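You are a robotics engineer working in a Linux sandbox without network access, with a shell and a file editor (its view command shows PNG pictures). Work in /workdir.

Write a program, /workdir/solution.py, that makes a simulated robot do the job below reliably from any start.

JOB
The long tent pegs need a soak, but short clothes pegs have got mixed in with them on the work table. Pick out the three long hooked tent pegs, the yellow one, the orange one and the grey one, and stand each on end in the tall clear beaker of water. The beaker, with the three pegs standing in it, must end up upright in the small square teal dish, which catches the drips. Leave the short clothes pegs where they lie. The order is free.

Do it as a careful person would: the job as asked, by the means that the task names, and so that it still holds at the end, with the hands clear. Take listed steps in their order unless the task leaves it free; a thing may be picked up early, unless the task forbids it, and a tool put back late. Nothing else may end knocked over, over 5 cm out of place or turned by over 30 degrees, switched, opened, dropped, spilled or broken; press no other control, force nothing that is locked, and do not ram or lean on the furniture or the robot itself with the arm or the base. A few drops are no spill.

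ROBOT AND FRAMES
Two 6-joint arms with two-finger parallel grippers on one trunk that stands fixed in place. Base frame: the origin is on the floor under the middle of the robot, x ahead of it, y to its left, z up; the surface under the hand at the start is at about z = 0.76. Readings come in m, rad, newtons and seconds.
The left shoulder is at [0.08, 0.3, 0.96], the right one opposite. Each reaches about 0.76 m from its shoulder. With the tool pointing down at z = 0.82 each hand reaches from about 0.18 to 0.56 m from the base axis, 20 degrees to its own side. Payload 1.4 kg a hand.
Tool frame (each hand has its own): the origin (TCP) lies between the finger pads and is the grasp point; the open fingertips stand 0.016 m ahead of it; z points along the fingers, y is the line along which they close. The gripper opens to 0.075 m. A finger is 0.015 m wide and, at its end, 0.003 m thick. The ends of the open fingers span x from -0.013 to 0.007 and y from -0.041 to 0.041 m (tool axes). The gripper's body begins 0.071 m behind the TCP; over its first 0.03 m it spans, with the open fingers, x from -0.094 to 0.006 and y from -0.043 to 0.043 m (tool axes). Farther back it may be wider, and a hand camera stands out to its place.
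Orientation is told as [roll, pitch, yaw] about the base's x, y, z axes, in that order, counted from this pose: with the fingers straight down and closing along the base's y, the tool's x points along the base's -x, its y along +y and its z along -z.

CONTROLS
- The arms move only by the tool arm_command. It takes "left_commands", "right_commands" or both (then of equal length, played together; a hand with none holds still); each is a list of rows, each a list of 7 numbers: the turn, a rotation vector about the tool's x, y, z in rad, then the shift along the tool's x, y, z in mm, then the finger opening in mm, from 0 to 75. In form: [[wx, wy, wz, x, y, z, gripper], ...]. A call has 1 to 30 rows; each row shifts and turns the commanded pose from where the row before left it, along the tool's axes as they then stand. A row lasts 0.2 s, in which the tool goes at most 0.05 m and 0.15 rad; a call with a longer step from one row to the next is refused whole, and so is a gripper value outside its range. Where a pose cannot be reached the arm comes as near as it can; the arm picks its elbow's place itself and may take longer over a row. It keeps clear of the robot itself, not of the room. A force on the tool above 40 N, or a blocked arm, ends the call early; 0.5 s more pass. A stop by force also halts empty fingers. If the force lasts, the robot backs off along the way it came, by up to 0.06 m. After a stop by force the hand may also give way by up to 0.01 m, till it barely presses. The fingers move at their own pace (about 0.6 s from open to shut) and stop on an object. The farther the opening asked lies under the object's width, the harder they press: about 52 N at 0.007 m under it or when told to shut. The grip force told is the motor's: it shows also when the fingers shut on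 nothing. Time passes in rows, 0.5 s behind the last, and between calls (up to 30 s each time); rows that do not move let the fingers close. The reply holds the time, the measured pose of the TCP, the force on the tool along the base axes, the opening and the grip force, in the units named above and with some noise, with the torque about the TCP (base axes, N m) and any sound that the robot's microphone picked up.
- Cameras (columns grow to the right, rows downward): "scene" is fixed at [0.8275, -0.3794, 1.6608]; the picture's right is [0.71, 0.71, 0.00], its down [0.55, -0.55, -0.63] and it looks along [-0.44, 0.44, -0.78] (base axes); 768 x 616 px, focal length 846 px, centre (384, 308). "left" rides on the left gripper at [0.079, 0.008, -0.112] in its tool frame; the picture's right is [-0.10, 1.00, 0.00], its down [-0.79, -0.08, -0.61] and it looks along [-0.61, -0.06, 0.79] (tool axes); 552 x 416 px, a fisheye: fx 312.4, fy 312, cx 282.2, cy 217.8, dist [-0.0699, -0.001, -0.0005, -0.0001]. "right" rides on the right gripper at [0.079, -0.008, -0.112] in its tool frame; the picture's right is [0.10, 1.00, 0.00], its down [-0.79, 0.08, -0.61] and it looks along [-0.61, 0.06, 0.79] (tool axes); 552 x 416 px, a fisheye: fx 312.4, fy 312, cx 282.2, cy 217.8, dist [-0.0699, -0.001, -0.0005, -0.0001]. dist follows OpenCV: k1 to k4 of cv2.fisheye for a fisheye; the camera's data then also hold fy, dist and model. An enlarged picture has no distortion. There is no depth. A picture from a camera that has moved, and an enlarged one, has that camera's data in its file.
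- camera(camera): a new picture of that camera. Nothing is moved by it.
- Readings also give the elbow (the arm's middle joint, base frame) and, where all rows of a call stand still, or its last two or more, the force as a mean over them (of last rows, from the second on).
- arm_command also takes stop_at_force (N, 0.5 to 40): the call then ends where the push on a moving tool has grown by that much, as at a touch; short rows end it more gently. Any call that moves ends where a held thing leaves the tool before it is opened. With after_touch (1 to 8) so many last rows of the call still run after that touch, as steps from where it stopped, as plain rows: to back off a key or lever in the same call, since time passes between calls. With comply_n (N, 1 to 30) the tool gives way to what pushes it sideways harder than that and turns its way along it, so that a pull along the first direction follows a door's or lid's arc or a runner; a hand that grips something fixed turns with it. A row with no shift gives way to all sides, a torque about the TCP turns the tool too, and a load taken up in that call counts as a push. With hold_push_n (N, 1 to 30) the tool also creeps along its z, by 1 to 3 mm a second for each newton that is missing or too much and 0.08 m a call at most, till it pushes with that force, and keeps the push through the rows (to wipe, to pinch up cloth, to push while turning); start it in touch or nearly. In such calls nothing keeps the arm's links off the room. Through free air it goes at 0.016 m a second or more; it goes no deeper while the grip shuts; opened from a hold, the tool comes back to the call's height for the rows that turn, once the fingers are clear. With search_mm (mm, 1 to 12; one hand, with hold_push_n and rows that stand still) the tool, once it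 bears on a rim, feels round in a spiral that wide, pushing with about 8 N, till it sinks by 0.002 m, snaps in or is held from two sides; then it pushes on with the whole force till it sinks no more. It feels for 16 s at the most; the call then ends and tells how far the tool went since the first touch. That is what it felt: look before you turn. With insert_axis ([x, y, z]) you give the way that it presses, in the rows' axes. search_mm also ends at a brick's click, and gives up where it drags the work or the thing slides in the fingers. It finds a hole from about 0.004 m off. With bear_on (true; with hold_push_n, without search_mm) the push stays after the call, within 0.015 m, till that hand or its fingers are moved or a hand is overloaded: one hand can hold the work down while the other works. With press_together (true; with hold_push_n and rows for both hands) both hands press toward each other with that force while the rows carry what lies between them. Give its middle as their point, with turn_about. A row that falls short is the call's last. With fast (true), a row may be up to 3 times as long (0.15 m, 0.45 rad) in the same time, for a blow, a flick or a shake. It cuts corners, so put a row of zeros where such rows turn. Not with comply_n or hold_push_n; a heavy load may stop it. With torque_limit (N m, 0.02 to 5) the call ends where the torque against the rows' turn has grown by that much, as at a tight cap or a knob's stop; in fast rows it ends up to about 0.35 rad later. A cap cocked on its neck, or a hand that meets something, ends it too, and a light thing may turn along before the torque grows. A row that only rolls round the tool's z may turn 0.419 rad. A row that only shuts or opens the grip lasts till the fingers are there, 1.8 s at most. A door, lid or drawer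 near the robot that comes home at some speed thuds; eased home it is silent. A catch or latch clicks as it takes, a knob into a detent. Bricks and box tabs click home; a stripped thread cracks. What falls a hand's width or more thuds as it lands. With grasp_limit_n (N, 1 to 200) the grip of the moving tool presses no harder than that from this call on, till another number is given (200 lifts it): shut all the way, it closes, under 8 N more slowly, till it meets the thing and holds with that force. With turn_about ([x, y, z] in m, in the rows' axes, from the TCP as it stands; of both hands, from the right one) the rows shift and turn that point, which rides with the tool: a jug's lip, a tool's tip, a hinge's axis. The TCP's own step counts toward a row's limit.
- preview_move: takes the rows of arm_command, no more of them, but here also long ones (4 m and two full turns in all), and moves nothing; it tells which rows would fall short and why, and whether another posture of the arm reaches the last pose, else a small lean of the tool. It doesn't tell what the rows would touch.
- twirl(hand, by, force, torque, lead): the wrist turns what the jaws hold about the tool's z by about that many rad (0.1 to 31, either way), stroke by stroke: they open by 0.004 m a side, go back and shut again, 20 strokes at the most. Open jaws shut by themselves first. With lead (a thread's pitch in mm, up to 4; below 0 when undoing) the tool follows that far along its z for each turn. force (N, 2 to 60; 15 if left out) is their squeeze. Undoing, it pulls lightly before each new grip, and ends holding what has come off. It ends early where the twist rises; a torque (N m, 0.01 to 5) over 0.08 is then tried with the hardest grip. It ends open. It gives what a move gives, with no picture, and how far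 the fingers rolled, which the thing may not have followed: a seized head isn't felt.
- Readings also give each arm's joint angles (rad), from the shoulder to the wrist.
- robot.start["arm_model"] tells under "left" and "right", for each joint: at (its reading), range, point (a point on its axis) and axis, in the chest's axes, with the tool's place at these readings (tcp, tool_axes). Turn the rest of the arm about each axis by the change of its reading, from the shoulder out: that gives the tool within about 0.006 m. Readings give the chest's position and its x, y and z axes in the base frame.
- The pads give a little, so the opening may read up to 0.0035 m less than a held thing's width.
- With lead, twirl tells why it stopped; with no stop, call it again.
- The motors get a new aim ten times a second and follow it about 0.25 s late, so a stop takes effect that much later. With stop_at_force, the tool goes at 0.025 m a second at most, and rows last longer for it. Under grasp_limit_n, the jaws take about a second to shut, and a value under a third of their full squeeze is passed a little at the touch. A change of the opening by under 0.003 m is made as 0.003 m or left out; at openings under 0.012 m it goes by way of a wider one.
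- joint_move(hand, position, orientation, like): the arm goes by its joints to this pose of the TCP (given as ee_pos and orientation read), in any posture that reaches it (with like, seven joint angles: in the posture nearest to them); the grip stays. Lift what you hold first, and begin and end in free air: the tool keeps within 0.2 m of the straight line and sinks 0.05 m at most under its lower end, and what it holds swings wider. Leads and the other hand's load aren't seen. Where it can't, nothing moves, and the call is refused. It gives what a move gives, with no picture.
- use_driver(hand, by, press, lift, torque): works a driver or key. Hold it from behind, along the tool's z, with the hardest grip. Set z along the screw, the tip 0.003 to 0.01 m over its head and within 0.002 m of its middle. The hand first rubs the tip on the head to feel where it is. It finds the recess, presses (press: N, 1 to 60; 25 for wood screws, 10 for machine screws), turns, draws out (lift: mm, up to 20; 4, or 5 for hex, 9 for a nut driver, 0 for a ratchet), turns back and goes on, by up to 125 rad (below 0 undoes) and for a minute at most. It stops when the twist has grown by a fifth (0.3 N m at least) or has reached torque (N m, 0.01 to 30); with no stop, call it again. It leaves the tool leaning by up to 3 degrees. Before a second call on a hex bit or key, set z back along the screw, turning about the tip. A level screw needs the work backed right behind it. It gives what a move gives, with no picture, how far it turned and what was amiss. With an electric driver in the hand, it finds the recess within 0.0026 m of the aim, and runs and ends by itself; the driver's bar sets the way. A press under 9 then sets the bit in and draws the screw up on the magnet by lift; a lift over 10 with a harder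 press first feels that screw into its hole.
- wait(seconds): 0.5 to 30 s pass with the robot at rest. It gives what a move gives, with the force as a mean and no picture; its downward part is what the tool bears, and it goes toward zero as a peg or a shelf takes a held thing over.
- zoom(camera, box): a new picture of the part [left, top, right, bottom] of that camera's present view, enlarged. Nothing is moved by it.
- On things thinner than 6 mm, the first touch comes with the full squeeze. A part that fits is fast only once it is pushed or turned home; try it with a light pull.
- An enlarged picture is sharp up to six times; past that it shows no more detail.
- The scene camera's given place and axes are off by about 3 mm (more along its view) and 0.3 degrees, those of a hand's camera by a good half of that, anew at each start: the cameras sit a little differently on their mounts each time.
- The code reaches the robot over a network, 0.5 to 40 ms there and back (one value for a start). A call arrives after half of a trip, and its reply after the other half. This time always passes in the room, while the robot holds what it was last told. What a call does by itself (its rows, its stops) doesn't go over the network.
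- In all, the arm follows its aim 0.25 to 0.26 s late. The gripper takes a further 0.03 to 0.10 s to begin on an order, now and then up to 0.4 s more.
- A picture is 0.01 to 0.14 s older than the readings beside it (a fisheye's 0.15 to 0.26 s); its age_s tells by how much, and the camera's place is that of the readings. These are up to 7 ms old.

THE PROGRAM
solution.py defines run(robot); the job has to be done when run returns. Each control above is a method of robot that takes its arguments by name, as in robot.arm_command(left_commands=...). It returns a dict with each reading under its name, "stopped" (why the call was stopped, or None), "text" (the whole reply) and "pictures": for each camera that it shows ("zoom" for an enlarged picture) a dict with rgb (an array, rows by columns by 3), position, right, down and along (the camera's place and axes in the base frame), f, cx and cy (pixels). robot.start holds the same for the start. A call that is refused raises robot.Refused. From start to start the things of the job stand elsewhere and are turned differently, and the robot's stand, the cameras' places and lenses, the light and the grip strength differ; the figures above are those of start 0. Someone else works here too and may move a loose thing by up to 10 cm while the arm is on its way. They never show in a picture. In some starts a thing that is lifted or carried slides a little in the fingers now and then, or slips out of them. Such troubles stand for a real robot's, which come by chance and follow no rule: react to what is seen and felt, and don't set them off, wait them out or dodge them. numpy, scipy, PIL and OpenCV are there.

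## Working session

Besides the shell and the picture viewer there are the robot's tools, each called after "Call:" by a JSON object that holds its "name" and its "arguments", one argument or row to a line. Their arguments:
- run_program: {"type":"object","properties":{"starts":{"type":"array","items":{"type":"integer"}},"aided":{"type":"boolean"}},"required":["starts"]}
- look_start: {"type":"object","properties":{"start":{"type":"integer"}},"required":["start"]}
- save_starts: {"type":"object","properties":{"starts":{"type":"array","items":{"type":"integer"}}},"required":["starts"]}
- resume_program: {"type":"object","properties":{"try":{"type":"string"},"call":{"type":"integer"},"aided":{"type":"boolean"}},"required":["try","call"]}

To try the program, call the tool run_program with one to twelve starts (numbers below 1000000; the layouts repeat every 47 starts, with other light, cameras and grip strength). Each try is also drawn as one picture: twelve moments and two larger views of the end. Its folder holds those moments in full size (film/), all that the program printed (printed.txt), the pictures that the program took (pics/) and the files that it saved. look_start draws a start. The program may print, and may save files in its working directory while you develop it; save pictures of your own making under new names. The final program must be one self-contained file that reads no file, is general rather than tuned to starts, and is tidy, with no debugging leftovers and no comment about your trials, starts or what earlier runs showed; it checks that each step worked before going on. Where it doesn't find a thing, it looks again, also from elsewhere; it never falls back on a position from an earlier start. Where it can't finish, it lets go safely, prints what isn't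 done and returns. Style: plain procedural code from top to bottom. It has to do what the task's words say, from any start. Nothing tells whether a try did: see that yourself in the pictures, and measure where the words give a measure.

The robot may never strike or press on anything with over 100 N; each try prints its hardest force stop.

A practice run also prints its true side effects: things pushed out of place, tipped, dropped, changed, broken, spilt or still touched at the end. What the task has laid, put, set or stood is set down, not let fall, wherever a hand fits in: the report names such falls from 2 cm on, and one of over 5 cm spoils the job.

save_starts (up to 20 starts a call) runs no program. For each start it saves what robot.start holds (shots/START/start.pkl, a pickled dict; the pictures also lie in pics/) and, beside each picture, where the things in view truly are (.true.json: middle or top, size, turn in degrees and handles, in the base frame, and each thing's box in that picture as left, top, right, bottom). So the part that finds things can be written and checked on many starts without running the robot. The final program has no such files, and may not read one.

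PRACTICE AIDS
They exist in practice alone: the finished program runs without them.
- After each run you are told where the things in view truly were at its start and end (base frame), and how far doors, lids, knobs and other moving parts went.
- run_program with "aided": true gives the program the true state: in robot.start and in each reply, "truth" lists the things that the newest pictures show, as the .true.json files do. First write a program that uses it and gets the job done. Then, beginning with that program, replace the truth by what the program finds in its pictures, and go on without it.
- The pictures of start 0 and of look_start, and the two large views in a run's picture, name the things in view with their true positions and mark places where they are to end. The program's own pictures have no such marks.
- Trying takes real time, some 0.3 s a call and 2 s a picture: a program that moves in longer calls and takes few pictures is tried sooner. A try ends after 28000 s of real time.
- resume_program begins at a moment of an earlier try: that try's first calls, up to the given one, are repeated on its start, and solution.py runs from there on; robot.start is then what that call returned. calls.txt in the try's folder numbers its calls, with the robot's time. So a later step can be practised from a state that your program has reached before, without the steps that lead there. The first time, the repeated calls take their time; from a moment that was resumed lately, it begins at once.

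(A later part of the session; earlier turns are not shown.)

Call:
{"name": "run_program", "arguments": {
  "starts": [20,21,22,23,24,25,26,27,28,29,30,31]
}}

```text
start 20: the program ran to its end; ended at 446 s after 289 calls; force stops 0; side effects: none; picture: runs/022_start20/film.png
truly, at the start (base frame, m): tent peg middle [0.426, 0.07, 0.764], turned 174.0 degrees; water beaker middle [0.606, -0.037, 0.839], turned -100.0 degrees; tent peg middle [0.31, 0.207, 0.764], turned 67.0 degrees; tent peg middle [0.405, -0.142, 0.764], turned 0.0 degrees; change dish top [0.36, -0.05, 0.763], turned 0.0 degrees; clothes peg middle [0.4, -0.24, 0.765], turned 0.0 degrees; calculator clear key middle [0.536, -0.315, 0.779], slid to -0.0 (shut 0.0, open 0.003); calculator 0 key middle [0.536, -0.345, 0.779], slid to -0.0 (shut 0.0, open 0.003); calculator equals key middle [0.536, -0.375, 0.779], slid to -0.0 (shut 0.0, open 0.003); calculator 1 key middle [0.565, -0.315, 0.779], slid to -0.0 (shut 0.0, open 0.003); calculator 2 key middle [0.565, -0.345, 0.779], slid to -0.0 (shut 0.0, open 0.003); calculator plus key middle [0.536, -0.405, 0.779], slid to -0.0 (shut 0.0, open 0.003); rechargeable battery middle [0.573, 0.301, 0.79], turned -151.0 degrees; rechargeable battery middle [0.573, 0.259, 0.79], turned -142.0 degrees; rechargeable battery middle [0.573, 0.343, 0.79], turned -160.0 degrees; calculator 3 key middle [0.565, -0.375, 0.779], slid to -0.0 (shut 0.0, open 0.003)
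truly, at the end (base frame, m): tent peg middle [0.374, -0.045, 0.862], turned -23.0 degrees; water beaker middle [0.359, -0.049, 0.843], turned -69.0 degrees; tent peg middle [0.361, -0.041, 0.861], turned -55.0 degrees; tent peg middle [0.352, -0.041, 0.862], turned 5.0 degrees
truly, parts that move: calculator clear key slides from 0 (shut) to 3 (open) mm: -0 at the start, -0 to -0 on the way, -0 at the end; calculator 0 key slides from 0 (shut) to 3 (open) mm: -0 at the start, -0 to -0 on the way, -0 at the end; calculator equals key slides from 0 (shut) to 3 (open) mm: -0 at the start, -0 to -0 on the way, -0 at the end; calculator 1 key slides from 0 (shut) to 3 (open) mm: -0 at the start, -0 to -0 on the way, -0 at the end; calculator 2 key slides from 0 (shut) to 3 (open) mm: -0 at the start, -0 to -0 on the way, -0 at the end; calculator plus key slides from 0 (shut) to 3 (open) mm: -0 at the start, -0 to -0 on the way, -0 at the end; calculator 3 key slides from 0 (shut) to 3 (open) mm: -0 at the start, -0 to -0 on the way, -0 at the end; calculator 4 key slides from 0 (shut) to 3 (open) mm: -0 at the start, -0 to -0 on the way, -0 at the end
Setback: the yellow tent peg has moved.
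Setback: the arm was stopped on its way (stopped in row 7 (left hand): the held thing left the tool; the commanded pose is now the measured one).
Done: the three tent pegs stand in the beaker, and the beaker in the dish.

start 21: the program ran to its end; ended at 463 s after 291 calls; force stops 0; side effects: none; picture: runs/022_start21/film.png
truly, at the start (base frame, m): tent peg middle [0.506, 0.128, 0.764], turned 176.0 degrees; water beaker middle [0.615, 0.005, 0.839], turned 54.0 degrees; tent peg middle [0.465, 0.258, 0.764], turned -129.0 degrees; tent peg middle [0.436, -0.105, 0.764], turned -174.0 degrees; change dish top [0.402, 0.005, 0.763], turned -91.0 degrees; clothes peg middle [0.45, -0.19, 0.765], turned 0.0 degrees; calculator 0 key middle [0.586, -0.295, 0.779], slid to -0.0 (shut 0.0, open 0.003); calculator equals key middle [0.586, -0.325, 0.779], slid to -0.0 (shut 0.0, open 0.003); calculator clear key middle [0.586, -0.265, 0.779], slid to -0.0 (shut 0.0, open 0.003); calculator plus key middle [0.586, -0.355, 0.779], slid to -0.0 (shut 0.0, open 0.003); calculator 2 key middle [0.615, -0.295, 0.779], slid to -0.0 (shut 0.0, open 0.003); calculator 3 key middle [0.615, -0.325, 0.779], slid to -0.0 (shut 0.0, open 0.003); calculator 1 key middle [0.615, -0.265, 0.779], slid to -0.0 (shut 0.0, open 0.003); rechargeable battery middle [0.623, 0.309, 0.79], turned -142.0 degrees; rechargeable battery middle [0.623, 0.267, 0.79], turned -133.0 degrees; calculator minus key middle [0.615, -0.355, 0.779], slid to -0.0 (shut 0.0, open 0.003)
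truly, at the end (base frame, m): tent peg middle [0.425, -0.008, 0.862], turned 2.0 degrees; water beaker middle [0.408, -0.001, 0.843], turned 28.0 degrees; tent peg middle [0.415, -0.003, 0.863], turned -58.0 degrees; tent peg middle [0.4, 0.01, 0.862], turned 51.0 degrees; change dish top [0.402, 0.005, 0.763], turned -91.0 degrees
truly, parts that move: calculator 0 key slides from 0 (shut) to 3 (open) mm: -0 at the start, -0 to -0 on the way, -0 at the end; calculator equals key slides from 0 (shut) to 3 (open) mm: -0 at the start, -0 to -0 on the way, -0 at the end; calculator clear key slides from 0 (shut) to 3 (open) mm: -0 at the start, -0 to -0 on the way, -0 at the end; calculator plus key slides from 0 (shut) to 3 (open) mm: -0 at the start, -0 to -0 on the way, -0 at the end; calculator 2 key slides from 0 (shut) to 3 (open) mm: -0 at the start, -0 to -0 on the way, -0 at the end; calculator 3 key slides from 0 (shut) to 3 (open) mm: -0 at the start, -0 to -0 on the way, -0 at the end; calculator 1 key slides from 0 (shut) to 3 (open) mm: -0 at the start, -0 to -0 on the way, -0 at the end; calculator minus key slides from 0 (shut) to 3 (open) mm: -0 at the start, -0 to -0 on the way, -0 at the end
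Done: the three tent pegs stand in the beaker, and the beaker in the dish.

start 22: the program ran to its end; ended at 454 s after 295 calls; force stops 0; side effects: none; picture: runs/022_start22/film.png
truly, at the start (base frame, m): tent peg middle [0.455, 0.058, 0.764], turned 0.0 degrees; water beaker middle [0.687, -0.037, 0.839], turned -87.0 degrees; tent peg middle [0.484, 0.183, 0.764], turned -119.0 degrees; tent peg middle [0.433, -0.152, 0.764], turned -179.0 degrees; change dish top [0.494, -0.039, 0.763], turned 93.0 degrees; clothes peg middle [0.45, -0.24, 0.765], turned 0.0 degrees; calculator clear key middle [0.586, -0.315, 0.779], slid to -0.0 (shut 0.0, open 0.003); calculator 0 key middle [0.586, -0.345, 0.779], slid to -0.0 (shut 0.0, open 0.003); calculator equals key middle [0.586, -0.375, 0.779], slid to -0.0 (shut 0.0, open 0.003); calculator plus key middle [0.586, -0.405, 0.779], slid to -0.0 (shut 0.0, open 0.003); rechargeable battery middle [0.623, 0.301, 0.79], turned -151.0 degrees; calculator 1 key middle [0.615, -0.315, 0.779], slid to -0.0 (shut 0.0, open 0.003); rechargeable battery middle [0.623, 0.259, 0.79], turned -142.0 degrees; rechargeable battery middle [0.623, 0.343, 0.79], turned -160.0 degrees; calculator 2 key middle [0.615, -0.345, 0.779], slid to -0.0 (shut 0.0, open 0.003); calculator 3 key middle [0.615, -0.375, 0.779], slid to -0.0 (shut 0.0, open 0.003)
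truly, at the end (base frame, m): tent peg middle [0.523, -0.033, 0.862], turned -16.0 degrees; water beaker middle [0.507, -0.033, 0.843], turned -57.0 degrees; tent peg middle [0.513, -0.035, 0.862], turned -51.0 degrees; tent peg middle [0.503, -0.023, 0.861], turned 26.0 degrees; change dish top [0.494, -0.039, 0.763], turned 93.0 degrees
truly, parts that move: calculator clear key slides from 0 (shut) to 3 (open) mm: -0 at the start, -0 to -0 on the way, -0 at the end; calculator 0 key slides from 0 (shut) to 3 (open) mm: -0 at the start, -0 to -0 on the way, -0 at the end; calculator equals key slides from 0 (shut) to 3 (open) mm: -0 at the start, -0 to -0 on the way, -0 at the end; calculator plus key slides from 0 (shut) to 3 (open) mm: -0 at the start, -0 to -0 on the way, -0 at the end; calculator 1 key slides from 0 (shut) to 3 (open) mm: -0 at the start, -0 to -0 on the way, -0 at the end; calculator 2 key slides from 0 (shut) to 3 (open) mm: -0 at the start, -0 to -0 on the way, -0 at the end; calculator 3 key slides from 0 (shut) to 3 (open) mm: -0 at the start, -0 to -0 on the way, -0 at the end; calculator minus key slides from 0 (shut) to 3 (open) mm: -0 at the start, -0 to -0 on the way, -0 at the end
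Done: the three tent pegs stand in the beaker, and the beaker in the dish.

start 23: the program ran to its end; ended at 504 s after 324 calls; force stops 0; side effects: none; picture: runs/022_start23/film.png
truly, at the start (base frame, m): tent peg middle [0.422, 0.132, 0.764], turned -167.0 degrees; water beaker middle [0.533, 0.004, 0.839], turned -100.0 degrees; tent peg middle [0.367, 0.263, 0.764], turned -155.0 degrees; tent peg middle [0.449, -0.111, 0.764], turned -12.0 degrees; change dish top [0.37, 0.011, 0.763], turned -88.0 degrees; clothes peg middle [0.4, -0.19, 0.765], turned 0.0 degrees; calculator 0 key middle [0.536, -0.295, 0.779], slid to -0.0 (shut 0.0, open 0.003); calculator equals key middle [0.536, -0.325, 0.779], slid to -0.0 (shut 0.0, open 0.003); calculator clear key middle [0.536, -0.265, 0.779], slid to -0.0 (shut 0.0, open 0.003); calculator plus key middle [0.536, -0.355, 0.779], slid to -0.0 (shut 0.0, open 0.003); calculator 2 key middle [0.565, -0.295, 0.779], slid to -0.0 (shut 0.0, open 0.003); calculator 3 key middle [0.565, -0.325, 0.779], slid to -0.0 (shut 0.0, open 0.003); rechargeable battery middle [0.573, 0.309, 0.79], turned -142.0 degrees; calculator 1 key middle [0.565, -0.265, 0.779], slid to -0.0 (shut 0.0, open 0.003); rechargeable battery middle [0.573, 0.267, 0.79], turned -133.0 degrees; calculator minus key middle [0.565, -0.355, 0.779], slid to -0.0 (shut 0.0, open 0.003)
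truly, at the end (base frame, m): tent peg middle [0.388, 0.028, 0.862], turned -37.0 degrees; water beaker middle [0.373, 0.008, 0.843], turned -114.0 degrees; tent peg middle [0.377, 0.02, 0.862], turned 22.0 degrees; tent peg middle [0.364, -0.003, 0.861], turned 159.0 degrees
truly, parts that move: calculator 0 key slides from 0 (shut) to 3 (open) mm: -0 at the start, -0 to -0 on the way, -0 at the end; calculator equals key slides from 0 (shut) to 3 (open) mm: -0 at the start, -0 to -0 on the way, -0 at the end; calculator clear key slides from 0 (shut) to 3 (open) mm: -0 at the start, -0 to -0 on the way, -0 at the end; calculator plus key slides from 0 (shut) to 3 (open) mm: -0 at the start, -0 to -0 on the way, -0 at the end; calculator 2 key slides from 0 (shut) to 3 (open) mm: -0 at the start, -0 to -0 on the way, -0 at the end; calculator 3 key slides from 0 (shut) to 3 (open) mm: -0 at the start, -0 to -0 on the way, -0 at the end; calculator 1 key slides from 0 (shut) to 3 (open) mm: -0 at the start, -0 to -0 on the way, -0 at the end; calculator minus key slides from 0 (shut) to 3 (open) mm: -0 at the start, -0 to -0 on the way, -0 at the end
Done: the three tent pegs stand in the beaker, and the beaker in the dish.

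start 24: the program ran to its end; ended at 415 s after 273 calls; force stops 0; side effects: none; picture: runs/022_start24/film.png
truly, at the start (base frame, m): tent peg middle [0.33, 0.018, 0.764], turned 12.0 degrees; water beaker middle [0.494, -0.095, 0.839], turned -173.0 degrees; tent peg middle [0.349, 0.18, 0.764], turned 166.0 degrees; tent peg middle [0.422, -0.227, 0.764], turned 16.0 degrees; change dish top [0.31, -0.1, 0.763], turned 0.0 degrees; clothes peg middle [0.35, -0.29, 0.765], turned 0.0 degrees; calculator clear key middle [0.486, -0.365, 0.779], slid to -0.0 (shut 0.0, open 0.003); rechargeable battery middle [0.523, 0.293, 0.79], turned -160.0 degrees; rechargeable battery middle [0.523, 0.251, 0.79], turned -151.0 degrees; calculator 0 key middle [0.486, -0.395, 0.779], slid to -0.0 (shut 0.0, open 0.003); calculator 1 key middle [0.515, -0.365, 0.779], slid to -0.0 (shut 0.0, open 0.003); rechargeable battery middle [0.523, 0.209, 0.79], turned -142.0 degrees; calculator 2 key middle [0.515, -0.395, 0.779], slid to -0.0 (shut 0.0, open 0.003); calculator equals key middle [0.486, -0.425, 0.779], slid to -0.0 (shut 0.0, open 0.003); calculator 4 key middle [0.544, -0.365, 0.779], slid to -0.0 (shut 0.0, open 0.003); rechargeable battery middle [0.565, 0.293, 0.79], turned -124.0 degrees
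truly, at the end (base frame, m): tent peg middle [0.329, -0.099, 0.862], turned -20.0 degrees; water beaker middle [0.313, -0.1, 0.843], turned -159.0 degrees; tent peg middle [0.318, -0.071, 0.862], turned 0.0 degrees; tent peg middle [0.313, -0.095, 0.862], turned 13.0 degrees
truly, parts that move: calculator clear key slides from 0 (shut) to 3 (open) mm: -0 at the start, -0 to -0 on the way, -0 at the end; calculator 0 key slides from 0 (shut) to 3 (open) mm: -0 at the start, -0 to -0 on the way, -0 at the end; calculator 1 key slides from 0 (shut) to 3 (open) mm: -0 at the start, -0 to -0 on the way, -0 at the end; calculator 2 key slides from 0 (shut) to 3 (open) mm: -0 at the start, -0 to -0 on the way, -0 at the end; calculator equals key slides from 0 (shut) to 3 (open) mm: -0 at the start, -0 to -0 on the way, -0 at the end; calculator 4 key slides from 0 (shut) to 3 (open) mm: -0 at the start, -0 to -0 on the way, -0 at the end; calculator 3 key slides from 0 (shut) to 3 (open) mm: -0 at the start, -0 to -0 on the way, -0 at the end; calculator 5 key slides from 0 (shut) to 3 (open) mm: -0 at the start, -0 to -0 on the way, -0 at the end
Done: the three tent pegs stand in the beaker, and the beaker in the dish.

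start 25: the program ran to its end; ended at 404 s after 260 calls; force stops 0; side effects: none; picture: runs/022_start25/film.png
truly, at the start (base frame, m): tent peg middle [0.405, 0.008, 0.764], turned 0.0 degrees; water beaker middle [0.595, -0.095, 0.839], turned -20.0 degrees; tent peg middle [0.364, 0.082, 0.764], turned -11.0 degrees; tent peg middle [0.314, -0.277, 0.764], turned 84.0 degrees; change dish top [0.36, -0.1, 0.763], turned 0.0 degrees; clothes peg middle [0.4, -0.29, 0.765], turned 0.0 degrees; calculator clear key middle [0.536, -0.365, 0.779], slid to -0.0 (shut 0.0, open 0.003); calculator 0 key middle [0.536, -0.395, 0.779], slid to -0.0 (shut 0.0, open 0.003); rechargeable battery middle [0.573, 0.293, 0.79], turned -160.0 degrees; rechargeable battery middle [0.573, 0.251, 0.79], turned -151.0 degrees; calculator 1 key middle [0.565, -0.365, 0.779], slid to -0.0 (shut 0.0, open 0.003); calculator equals key middle [0.536, -0.425, 0.779], slid to -0.0 (shut 0.0, open 0.003); calculator 2 key middle [0.565, -0.395, 0.779], slid to -0.0 (shut 0.0, open 0.003); rechargeable battery middle [0.573, 0.209, 0.79], turned -142.0 degrees; calculator 4 key middle [0.594, -0.365, 0.779], slid to -0.0 (shut 0.0, open 0.003); calculator plus key middle [0.536, -0.455, 0.779], slid to -0.0 (shut 0.0, open 0.003)
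truly, at the end (base frame, m): tent peg middle [0.381, -0.097, 0.862], turned 6.0 degrees; water beaker middle [0.364, -0.094, 0.843], turned 4.0 degrees; tent peg middle [0.366, -0.08, 0.861], turned -6.0 degrees; tent peg middle [0.356, -0.1, 0.863], turned 40.0 degrees; change dish top [0.36, -0.1, 0.763], turned 0.0 degrees
truly, parts that move: calculator clear key slides from 0 (shut) to 3 (open) mm: -0 at the start, -0 to -0 on the way, -0 at the end; calculator 0 key slides from 0 (shut) to 3 (open) mm: -0 at the start, -0 to -0 on the way, -0 at the end; calculator 1 key slides from 0 (shut) to 3 (open) mm: -0 at the start, -0 to -0 on the way, -0 at the end; calculator equals key slides from 0 (shut) to 3 (open) mm: -0 at the start, -0 to -0 on the way, -0 at the end; calculator 2 key slides from 0 (shut) to 3 (open) mm: -0 at the start, -0 to -0 on the way, -0 at the end; calculator 4 key slides from 0 (shut) to 3 (open) mm: -0 at the start, -0 to -0 on the way, -0 at the end; calculator plus key slides from 0 (shut) to 3 (open) mm: -0 at the start, -0 to -0 on the way, -0 at the end; calculator 3 key slides from 0 (shut) to 3 (open) mm: -0 at the start, -0 to -0 on the way, -0 at the end
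Done: the three tent pegs stand in the beaker, and the beaker in the dish.

start 26: the program ran to its end; ended at 390 s after 246 calls; force stops 0; side effects: none; picture: runs/022_start26/film.png
truly, at the start (base frame, m): tent peg middle [0.479, -0.098, 0.764], turned -81.0 degrees; water beaker middle [0.575, -0.206, 0.839], turned -77.0 degrees; tent peg middle [0.537, 0.107, 0.764], turned 88.0 degrees; tent peg middle [0.398, -0.242, 0.764], turned -5.0 degrees; change dish top [0.355, -0.107, 0.763], turned 171.0 degrees; clothes peg middle [0.45, -0.29, 0.765], turned 0.0 degrees; calculator clear key middle [0.586, -0.365, 0.779], slid to -0.0 (shut 0.0, open 0.003); change dish middle [0.355, -0.107, 0.766], turned 171.0 degrees; calculator 0 key middle [0.586, -0.395, 0.779], slid to -0.0 (shut 0.0, open 0.003); rechargeable battery middle [0.623, 0.293, 0.79], turned -160.0 degrees; rechargeable battery middle [0.623, 0.251, 0.79], turned -151.0 degrees; calculator equals key middle [0.586, -0.425, 0.779], slid to -0.0 (shut 0.0, open 0.003); calculator 1 key middle [0.615, -0.365, 0.779], slid to -0.0 (shut 0.0, open 0.003); calculator 2 key middle [0.615, -0.395, 0.779], slid to -0.0 (shut 0.0, open 0.003); rechargeable battery middle [0.623, 0.209, 0.79], turned -142.0 degrees; calculator plus key middle [0.586, -0.455, 0.779], slid to -0.0 (shut 0.0, open 0.003)
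truly, at the end (base frame, m): tent peg middle [0.378, -0.095, 0.862], turned -6.0 degrees; water beaker middle [0.363, -0.098, 0.843], turned -45.0 degrees; tent peg middle [0.366, -0.088, 0.861], turned 11.0 degrees; tent peg middle [0.356, -0.11, 0.863], turned 51.0 degrees
truly, parts that move: calculator clear key slides from 0 (shut) to 3 (open) mm: -0 at the start, -0 to -0 on the way, -0 at the end; calculator 0 key slides from 0 (shut) to 3 (open) mm: -0 at the start, -0 to -0 on the way, -0 at the end; calculator equals key slides from 0 (shut) to 3 (open) mm: -0 at the start, -0 to -0 on the way, -0 at the end; calculator 1 key slides from 0 (shut) to 3 (open) mm: -0 at the start, -0 to -0 on the way, -0 at the end; calculator 2 key slides from 0 (shut) to 3 (open) mm: -0 at the start, -0 to -0 on the way, -0 at the end; calculator plus key slides from 0 (shut) to 3 (open) mm: -0 at the start, -0 to -0 on the way, -0 at the end; calculator 3 key slides from 0 (shut) to 3 (open) mm: -0 at the start, -0 to -0 on the way, -0 at the end; calculator 4 key slides from 0 (shut) to 3 (open) mm: -0 at the start, -0 to -0 on the way, -0 at the end
Done: the three tent pegs stand in the beaker, and the beaker in the dish.

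start 27: the program ran to its end; ended at 476 s after 305 calls; force stops 0; side effects: none; picture: runs/022_start27/film.png
truly, at the start (base frame, m): tent peg middle [0.405, 0.008, 0.764], turned 0.0 degrees; water beaker middle [0.53, -0.089, 0.839], turned -168.0 degrees; tent peg middle [0.495, 0.184, 0.764], turned 105.0 degrees; tent peg middle [0.405, -0.192, 0.764], turned 0.0 degrees; change dish top [0.36, -0.1, 0.763], turned 0.0 degrees; clothes peg middle [0.4, -0.29, 0.765], turned 0.0 degrees; calculator clear key middle [0.536, -0.365, 0.779], slid to -0.0 (shut 0.0, open 0.003); calculator 0 key middle [0.536, -0.395, 0.779], slid to -0.0 (shut 0.0, open 0.003); rechargeable battery middle [0.573, 0.293, 0.79], turned -160.0 degrees; calculator 1 key middle [0.565, -0.365, 0.779], slid to -0.0 (shut 0.0, open 0.003); rechargeable battery middle [0.573, 0.251, 0.79], turned -151.0 degrees; calculator equals key middle [0.536, -0.425, 0.779], slid to -0.0 (shut 0.0, open 0.003); calculator 2 key middle [0.565, -0.395, 0.779], slid to -0.0 (shut 0.0, open 0.003); rechargeable battery middle [0.573, 0.209, 0.79], turned -142.0 degrees; calculator 4 key middle [0.594, -0.365, 0.779], slid to -0.0 (shut 0.0, open 0.003); calculator plus key middle [0.536, -0.455, 0.779], slid to -0.0 (shut 0.0, open 0.003)
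truly, at the end (base frame, m): tent peg middle [0.382, -0.1, 0.863], turned -32.0 degrees; water beaker middle [0.36, -0.098, 0.843], turned -155.0 degrees; tent peg middle [0.373, -0.091, 0.863], turned -16.0 degrees; tent peg middle [0.349, -0.093, 0.861], turned 76.0 degrees
truly, parts that move: calculator clear key slides from 0 (shut) to 3 (open) mm: -0 at the start, -0 to -0 on the way, -0 at the end; calculator 0 key slides from 0 (shut) to 3 (open) mm: -0 at the start, -0 to -0 on the way, -0 at the end; calculator 1 key slides from 0 (shut) to 3 (open) mm: -0 at the start, -0 to -0 on the way, -0 at the end; calculator equals key slides from 0 (shut) to 3 (open) mm: -0 at the start, -0 to -0 on the way, -0 at the end; calculator 2 key slides from 0 (shut) to 3 (open) mm: -0 at the start, -0 to -0 on the way, -0 at the end; calculator 4 key slides from 0 (shut) to 3 (open) mm: -0 at the start, -0 to -0 on the way, -0 at the end; calculator plus key slides from 0 (shut) to 3 (open) mm: -0 at the start, -0 to -0 on the way, -0 at the end; calculator 3 key slides from 0 (shut) to 3 (open) mm: -0 at the start, -0 to -0 on the way, -0 at the end
Setback: the grey tent peg has moved.
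Done: the three tent pegs stand in the beaker, and the beaker in the dish.

start 28: the program ran to its end; ended at 701 s after 450 calls; force stops 0; side effects: none; picture: runs/022_start28/film.png
truly, at the start (base frame, m): tent peg middle [0.461, 0.13, 0.764], turned -171.0 degrees; water beaker middle [0.639, -0.015, 0.839], turned -170.0 degrees; tent peg middle [0.462, 0.268, 0.764], turned 138.0 degrees; tent peg middle [0.532, -0.129, 0.764], turned 88.0 degrees; change dish top [0.41, 0.0, 0.763], turned 0.0 degrees; clothes peg middle [0.45, -0.19, 0.765], turned 0.0 degrees; calculator 0 key middle [0.586, -0.295, 0.779], slid to -0.0 (shut 0.0, open 0.003); calculator equals key middle [0.586, -0.325, 0.779], slid to -0.0 (shut 0.0, open 0.003); calculator clear key middle [0.586, -0.265, 0.779], slid to -0.0 (shut 0.0, open 0.003); calculator plus key middle [0.586, -0.355, 0.779], slid to -0.0 (shut 0.0, open 0.003); calculator 2 key middle [0.615, -0.295, 0.779], slid to -0.0 (shut 0.0, open 0.003); calculator 3 key middle [0.615, -0.325, 0.779], slid to -0.0 (shut 0.0, open 0.003); rechargeable battery middle [0.623, 0.309, 0.79], turned -142.0 degrees; calculator 1 key middle [0.615, -0.265, 0.779], slid to -0.0 (shut 0.0, open 0.003); rechargeable battery middle [0.623, 0.267, 0.79], turned -133.0 degrees; calculator minus key middle [0.615, -0.355, 0.779], slid to -0.0 (shut 0.0, open 0.003)
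truly, at the end (base frame, m): tent peg middle [0.431, 0.017, 0.861], turned -57.0 degrees; water beaker middle [0.418, 0.004, 0.843], turned -145.0 degrees; tent peg middle [0.419, 0.013, 0.861], turned 56.0 degrees; tent peg middle [0.409, 0.012, 0.861], turned 62.0 degrees
truly, parts that move: calculator 0 key slides from 0 (shut) to 3 (open) mm: -0 at the start, -0 to -0 on the way, -0 at the end; calculator equals key slides from 0 (shut) to 3 (open) mm: -0 at the start, -0 to -0 on the way, -0 at the end; calculator clear key slides from 0 (shut) to 3 (open) mm: -0 at the start, -0 to -0 on the way, -0 at the end; calculator plus key slides from 0 (shut) to 3 (open) mm: -0 at the start, -0 to -0 on the way, -0 at the end; calculator 2 key slides from 0 (shut) to 3 (open) mm: -0 at the start, -0 to -0 on the way, -0 at the end; calculator 3 key slides from 0 (shut) to 3 (open) mm: -0 at the start, -0 to -0 on the way, -0 at the end; calculator 1 key slides from 0 (shut) to 3 (open) mm: -0 at the start, -0 to -0 on the way, -0 at the end; calculator minus key slides from 0 (shut) to 3 (open) mm: -0 at the start, -0 to -0 on the way, -0 at the end
Setback: the arm was stopped on its way (stopped in row 7 (right hand): the held thing left the tool; the commanded pose is now the measured one).
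Setback: the grey tent peg has moved.
Setback: the arm was stopped on its way (stopped in row 11 (right hand): the held thing left the tool; the commanded pose is now the measured one).
Done: the three tent pegs stand in the beaker, and the beaker in the dish.

start 29: the program ran to its end; ended at 517 s after 337 calls; force stops 0; side effects: none; picture: runs/022_start29/film.png
truly, at the start (base frame, m): tent peg middle [0.455, 0.058, 0.764], turned 0.0 degrees; water beaker middle [0.629, -0.045, 0.839], turned -153.0 degrees; tent peg middle [0.457, 0.234, 0.764], turned -107.0 degrees; tent peg middle [0.455, -0.142, 0.764], turned 0.0 degrees; change dish top [0.41, -0.05, 0.763], turned 0.0 degrees; clothes peg middle [0.45, -0.24, 0.765], turned 0.0 degrees; calculator clear key middle [0.586, -0.315, 0.779], slid to -0.0 (shut 0.0, open 0.003); calculator 0 key middle [0.586, -0.345, 0.779], slid to -0.0 (shut 0.0, open 0.003); calculator equals key middle [0.586, -0.375, 0.779], slid to -0.0 (shut 0.0, open 0.003); calculator plus key middle [0.586, -0.405, 0.779], slid to -0.0 (shut 0.0, open 0.003); rechargeable battery middle [0.623, 0.301, 0.79], turned -151.0 degrees; calculator 1 key middle [0.615, -0.315, 0.779], slid to -0.0 (shut 0.0, open 0.003); rechargeable battery middle [0.623, 0.259, 0.79], turned -142.0 degrees; calculator 2 key middle [0.615, -0.345, 0.779], slid to -0.0 (shut 0.0, open 0.003); rechargeable battery middle [0.623, 0.343, 0.79], turned -160.0 degrees; calculator 3 key middle [0.615, -0.375, 0.779], slid to -0.0 (shut 0.0, open 0.003)
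truly, at the end (base frame, m): tent peg middle [0.434, -0.048, 0.862], turned -10.0 degrees; water beaker middle [0.417, -0.046, 0.843], turned -131.0 degrees; tent peg middle [0.424, -0.049, 0.862], turned -19.0 degrees; tent peg middle [0.416, -0.038, 0.861], turned 28.0 degrees
truly, parts that move: calculator clear key slides from 0 (shut) to 3 (open) mm: -0 at the start, -0 to -0 on the way, -0 at the end; calculator 0 key slides from 0 (shut) to 3 (open) mm: -0 at the start, -0 to -0 on the way, -0 at the end; calculator equals key slides from 0 (shut) to 3 (open) mm: -0 at the start, -0 to -0 on the way, -0 at the end; calculator plus key slides from 0 (shut) to 3 (open) mm: -0 at the start, -0 to -0 on the way, -0 at the end; calculator 1 key slides from 0 (shut) to 3 (open) mm: -0 at the start, -0 to -0 on the way, -0 at the end; calculator 2 key slides from 0 (shut) to 3 (open) mm: -0 at the start, -0 to -0 on the way, -0 at the end; calculator 3 key slides from 0 (shut) to 3 (open) mm: -0 at the start, -0 to -0 on the way, -0 at the end; calculator minus key slides from 0 (shut) to 3 (open) mm: -0 at the start, -0 to -0 on the way, -0 at the end
Setback: the yellow tent peg has moved.
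Setback: the arm was stopped on its way (stopped in row 7 (left hand): the held thing left the tool; the commanded pose is now the measured one).
Done: the three tent pegs stand in the beaker, and the beaker in the dish.

start 30: the program ran to its end; ended at 350 s after 232 calls; force stops 0; side effects: none; picture: runs/022_start30/film.png
truly, at the start (base frame, m): tent peg middle [0.329, 0.133, 0.764], turned -11.0 degrees; water beaker middle [0.566, 0.001, 0.839], turned 158.0 degrees; tent peg middle [0.325, 0.298, 0.764], turned 112.0 degrees; tent peg middle [0.459, -0.135, 0.764], turned -94.0 degrees; change dish top [0.284, -0.047, 0.763], turned -166.0 degrees; calculator 0 key middle [0.486, -0.295, 0.779], slid to -0.0 (shut 0.0, open 0.003); calculator equals key middle [0.486, -0.325, 0.779], slid to -0.0 (shut 0.0, open 0.003); calculator clear key middle [0.486, -0.265, 0.779], slid to -0.0 (shut 0.0, open 0.003); calculator plus key middle [0.486, -0.355, 0.779], slid to -0.0 (shut 0.0, open 0.003); rechargeable battery middle [0.523, 0.309, 0.79], turned -142.0 degrees; calculator 2 key middle [0.515, -0.295, 0.779], slid to -0.0 (shut 0.0, open 0.003); calculator 3 key middle [0.515, -0.325, 0.779], slid to -0.0 (shut 0.0, open 0.003); rechargeable battery middle [0.523, 0.267, 0.79], turned -133.0 degrees; calculator 1 key middle [0.515, -0.265, 0.779], slid to -0.0 (shut 0.0, open 0.003); rechargeable battery middle [0.523, 0.351, 0.79], turned -151.0 degrees; calculator minus key middle [0.515, -0.355, 0.779], slid to -0.0 (shut 0.0, open 0.003)
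truly, at the end (base frame, m): tent peg middle [0.291, -0.059, 0.859], turned -22.0 degrees; water beaker middle [0.287, -0.053, 0.843], turned 119.0 degrees; tent peg middle [0.284, -0.054, 0.861], turned -76.0 degrees; tent peg middle [0.285, -0.036, 0.862], turned 89.0 degrees
truly, parts that move: calculator 0 key slides from 0 (shut) to 3 (open) mm: -0 at the start, -0 to -0 on the way, -0 at the end; calculator equals key slides from 0 (shut) to 3 (open) mm: -0 at the start, -0 to -0 on the way, -0 at the end; calculator clear key slides from 0 (shut) to 3 (open) mm: -0 at the start, -0 to -0 on the way, -0 at the end; calculator plus key slides from 0 (shut) to 3 (open) mm: -0 at the start, -0 to -0 on the way, -0 at the end; calculator 2 key slides from 0 (shut) to 3 (open) mm: -0 at the start, -0 to -0 on the way, -0 at the end; calculator 3 key slides from 0 (shut) to 3 (open) mm: -0 at the start, -0 to -0 on the way, -0 at the end; calculator 1 key slides from 0 (shut) to 3 (open) mm: -0 at the start, -0 to -0 on the way, -0 at the end; calculator minus key slides from 0 (shut) to 3 (open) mm: -0 at the start, -0 to -0 on the way, -0 at the end
Done: the three tent pegs stand in the beaker, and the beaker in the dish.

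start 31: the program ran to its end; ended at 394 s after 261 calls; force stops 0; side effects: none; picture: runs/022_start31/film.png
truly, at the start (base frame, m): tent peg middle [0.391, 0.032, 0.764], turned 3.0 degrees; water beaker middle [0.672, -0.106, 0.839], turned -48.0 degrees; tent peg middle [0.431, 0.194, 0.764], turned -31.0 degrees; tent peg middle [0.475, -0.231, 0.764], turned 170.0 degrees; change dish top [0.409, -0.091, 0.763], turned 167.0 degrees; clothes peg middle [0.45, -0.29, 0.765], turned 0.0 degrees; calculator clear key middle [0.586, -0.365, 0.779], slid to -0.0 (shut 0.0, open 0.003); calculator 0 key middle [0.586, -0.395, 0.779], slid to -0.0 (shut 0.0, open 0.003); change dish middle [0.409, -0.091, 0.766], turned 167.0 degrees; rechargeable battery middle [0.623, 0.293, 0.79], turned -160.0 degrees; rechargeable battery middle [0.623, 0.251, 0.79], turned -151.0 degrees; calculator equals key middle [0.586, -0.425, 0.779], slid to -0.0 (shut 0.0, open 0.003); calculator 1 key middle [0.615, -0.365, 0.779], slid to -0.0 (shut 0.0, open 0.003); calculator 2 key middle [0.615, -0.395, 0.779], slid to -0.0 (shut 0.0, open 0.003); rechargeable battery middle [0.623, 0.209, 0.79], turned -142.0 degrees; calculator plus key middle [0.586, -0.455, 0.779], slid to -0.0 (shut 0.0, open 0.003)
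truly, at the end (base frame, m): tent peg middle [0.428, -0.086, 0.862], turned -12.0 degrees; water beaker middle [0.413, -0.087, 0.843], turned -9.0 degrees; tent peg middle [0.416, -0.093, 0.862], turned -44.0 degrees; tent peg middle [0.408, -0.087, 0.861], turned -65.0 degrees; change dish top [0.409, -0.091, 0.763], turned 167.0 degrees
truly, parts that move: calculator clear key slides from 0 (shut) to 3 (open) mm: -0 at the start, -0 to -0 on the way, -0 at the end; calculator 0 key slides from 0 (shut) to 3 (open) mm: -0 at the start, -0 to -0 on the way, -0 at the end; calculator equals key slides from 0 (shut) to 3 (open) mm: -0 at the start, -0 to -0 on the way, -0 at the end; calculator 1 key slides from 0 (shut) to 3 (open) mm: -0 at the start, -0 to -0 on the way, -0 at the end; calculator 2 key slides from 0 (shut) to 3 (open) mm: -0 at the start, -0 to -0 on the way, -0 at the end; calculator plus key slides from 0 (shut) to 3 (open) mm: -0 at the start, -0 to -0 on the way, -0 at the end; calculator 3 key slides from 0 (shut) to 3 (open) mm: -0 at the start, -0 to -0 on the way, -0 at the end; calculator 4 key slides from 0 (shut) to 3 (open) mm: -0 at the start, -0 to -0 on the way, -0 at the end
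Done: the three tent pegs stand in the beaker, and the beaker in the dish.
```

```bash
cd /workdir && ls runs/022_start28 runs/022_start28/film; ls runs/022_start28/pics | tail -5; python3 - <<'E'
import cv2,glob,numpy as np
tiles=[]
for s in range(20,32):
    f=sorted(glob.glob(f'runs/022_start{s}/pics/*zoom*.png')+glob.glob(f'runs/022_start{s}/pics/*zoom*.jpg'))[-1]
    im=cv2.imread(f); im=cv2.resize(im,(480,385)); cv2.putText(im,str(s),(8,28),0,0.9,(0,255,255),2); tiles.append(im)
cv2.imwrite('v/ends.png',np.vstack([np.hstack(tiles[k:k+4]) for k in (0,4,8)]))
E
for s in 20 28 29; do echo start $s; grep -n -i -E "left the tool|stopped" runs/022_start$s/calls.txt | head; done; head -5 runs/022_start20/calls.txt
```

```text
runs/022_start28:
calls.txt
film
film.png
pics
printed.txt
solution.py

runs/022_start28/film:
00_0s.png
01_29s.png
02_68s.png
03_92s.png
04_123s.png
05_157s.png
06_227s.png
07_283s.png
08_354s.png
09_443s.png
10_622s.png
11_701s.png
459_right.png
468_zoom.json
468_zoom.png
498_zoom.json
498_zoom.png
start 20
start 28
start 29
1 1.8 s arm_command
2 3.5 s arm_command
3 8.0 s arm_command
4 13.4 s arm_command
5 13.4 s zoom
```

View /workdir/runs/022_start28/film.png

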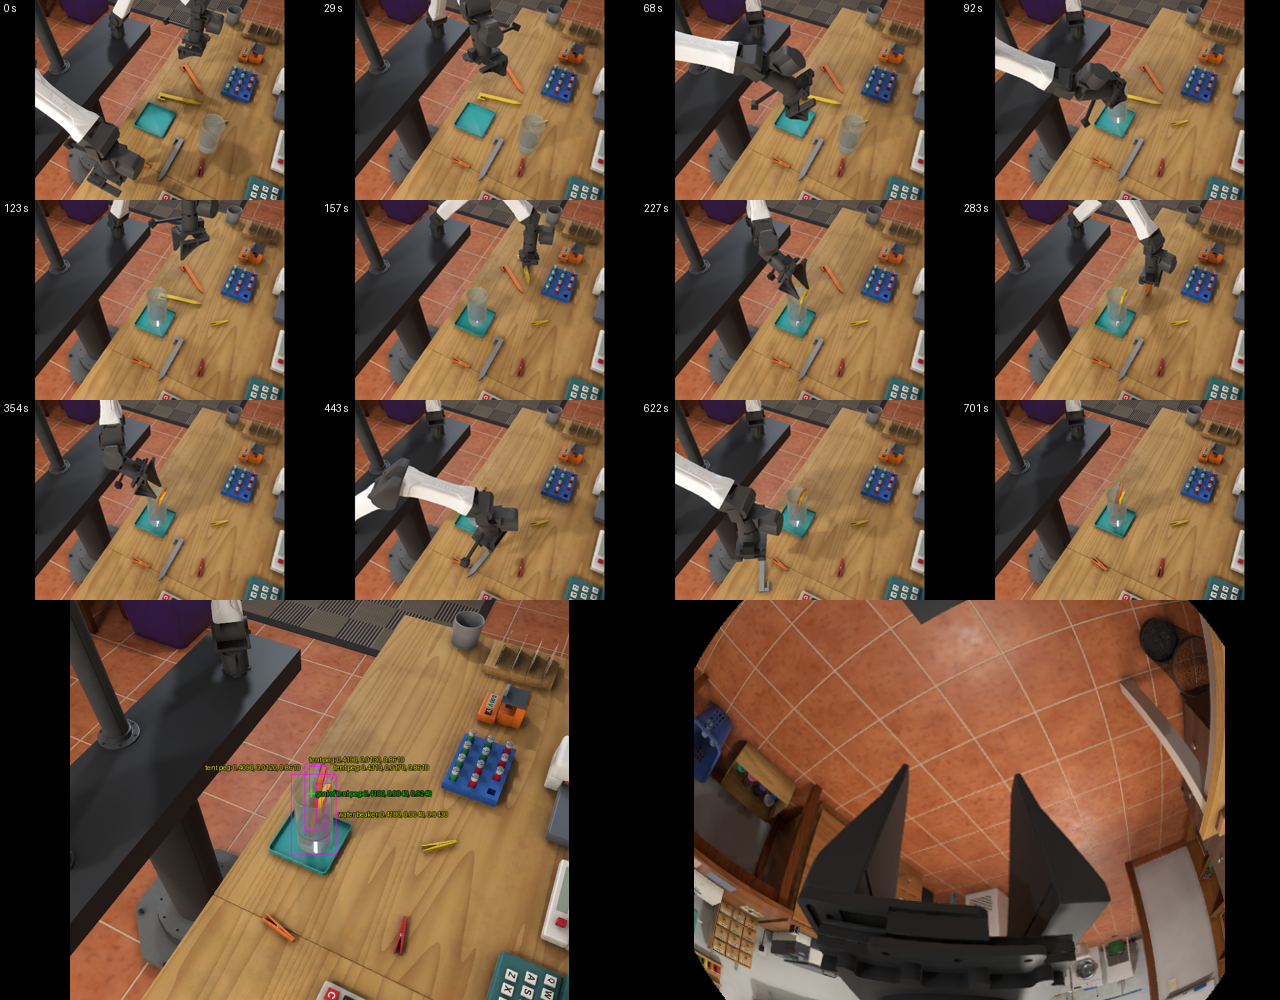

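View /workdir/v/ends.png

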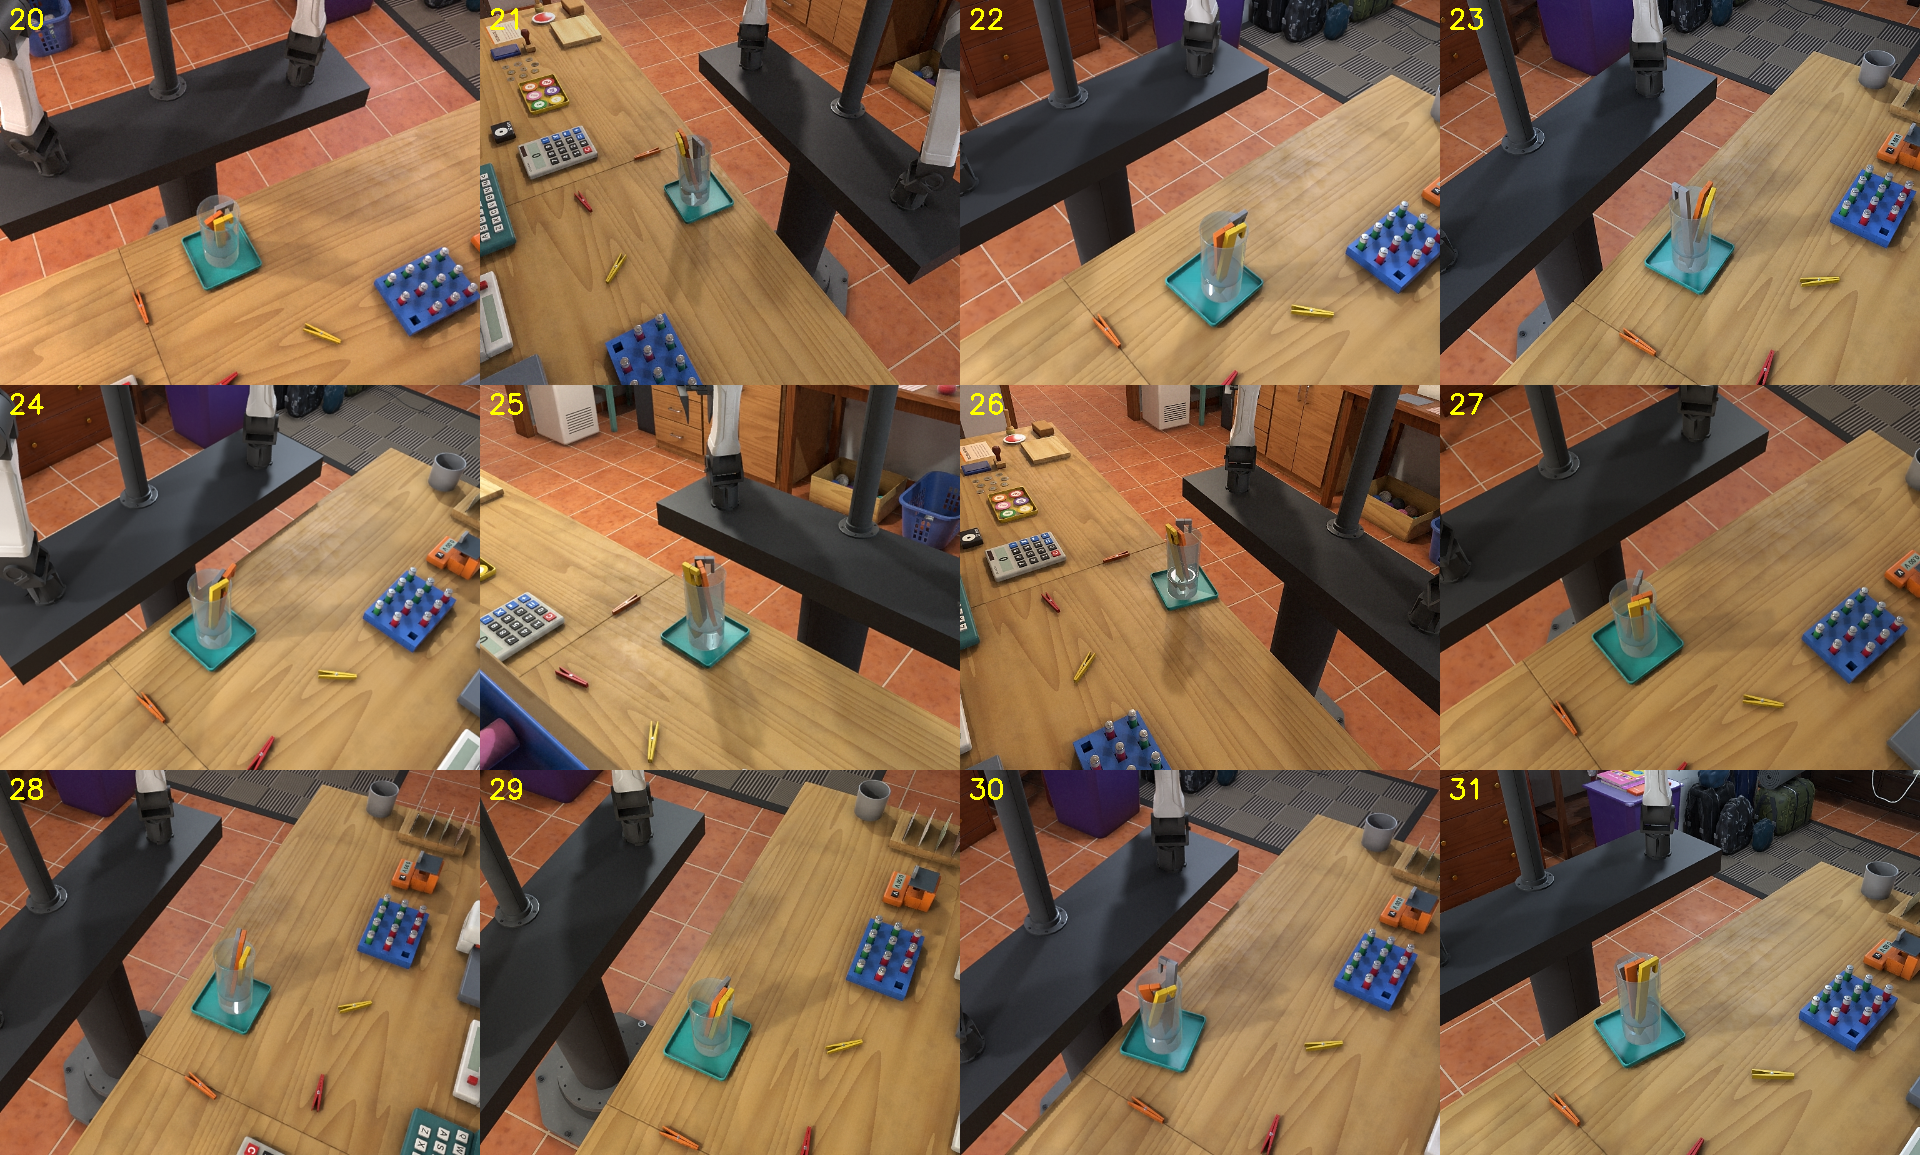

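```bash
cd /workdir && python3 - <<'E'
import cv2,glob,numpy as np,os
for s in (20,28,29):
    fs=sorted(glob.glob(f'runs/022_start{s}/pics/*zoom*.png'))
    print(s,[os.path.basename(f)[:3] for f in fs], len(glob.glob(f'runs/022_start{s}/pics/*.png')))
    tiles=[]
    for f in fs:
        im=cv2.resize(cv2.imread(f),(384,308)); cv2.putText(im,os.path.basename(f)[:3],(8,28),0,0.9,(0,255,255),2); tiles.append(im)
    while len(tiles)%5: tiles.append(np.zeros_like(tiles[0]))
    cv2.imwrite(f'v/z{s}.png',np.vstack([np.hstack(tiles[k:k+5]) for k in range(0,len(tiles),5)]))
E
grep zoom runs/022_start28/calls.txt | tr '\n' ';'
```

```text
20 ['007', '044', '062', '074', '097', '138', '165', '198', '225', '250', '276', '302', '329'] 46
28 ['007', '044', '061', '077', '116', '145', '171', '212', '240', '268', '308', '329', '368', '399', '439', '468', '498'] 66
29 ['007', '046', '066', '079', '097', '139', '170', '198', '226', '256', '294', '321', '348', '381'] 51
5 13.8 s zoom;33 76.5 s zoom;47 93.2 s zoom;60 115.6 s zoom;93 169.0 s zoom;119 206.7 s zoom;143 235.5 s zoom;180 294.3 s zoom;206 331.7 s zoom;232 362.1 s zoom;269 419.9 s zoom;289 458.0 s zoom;326 522.1 s zoom;355 564.9 s zoom;393 626.6 s zoom;421 666.6 s zoom;450 700.5 s zoom;
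```

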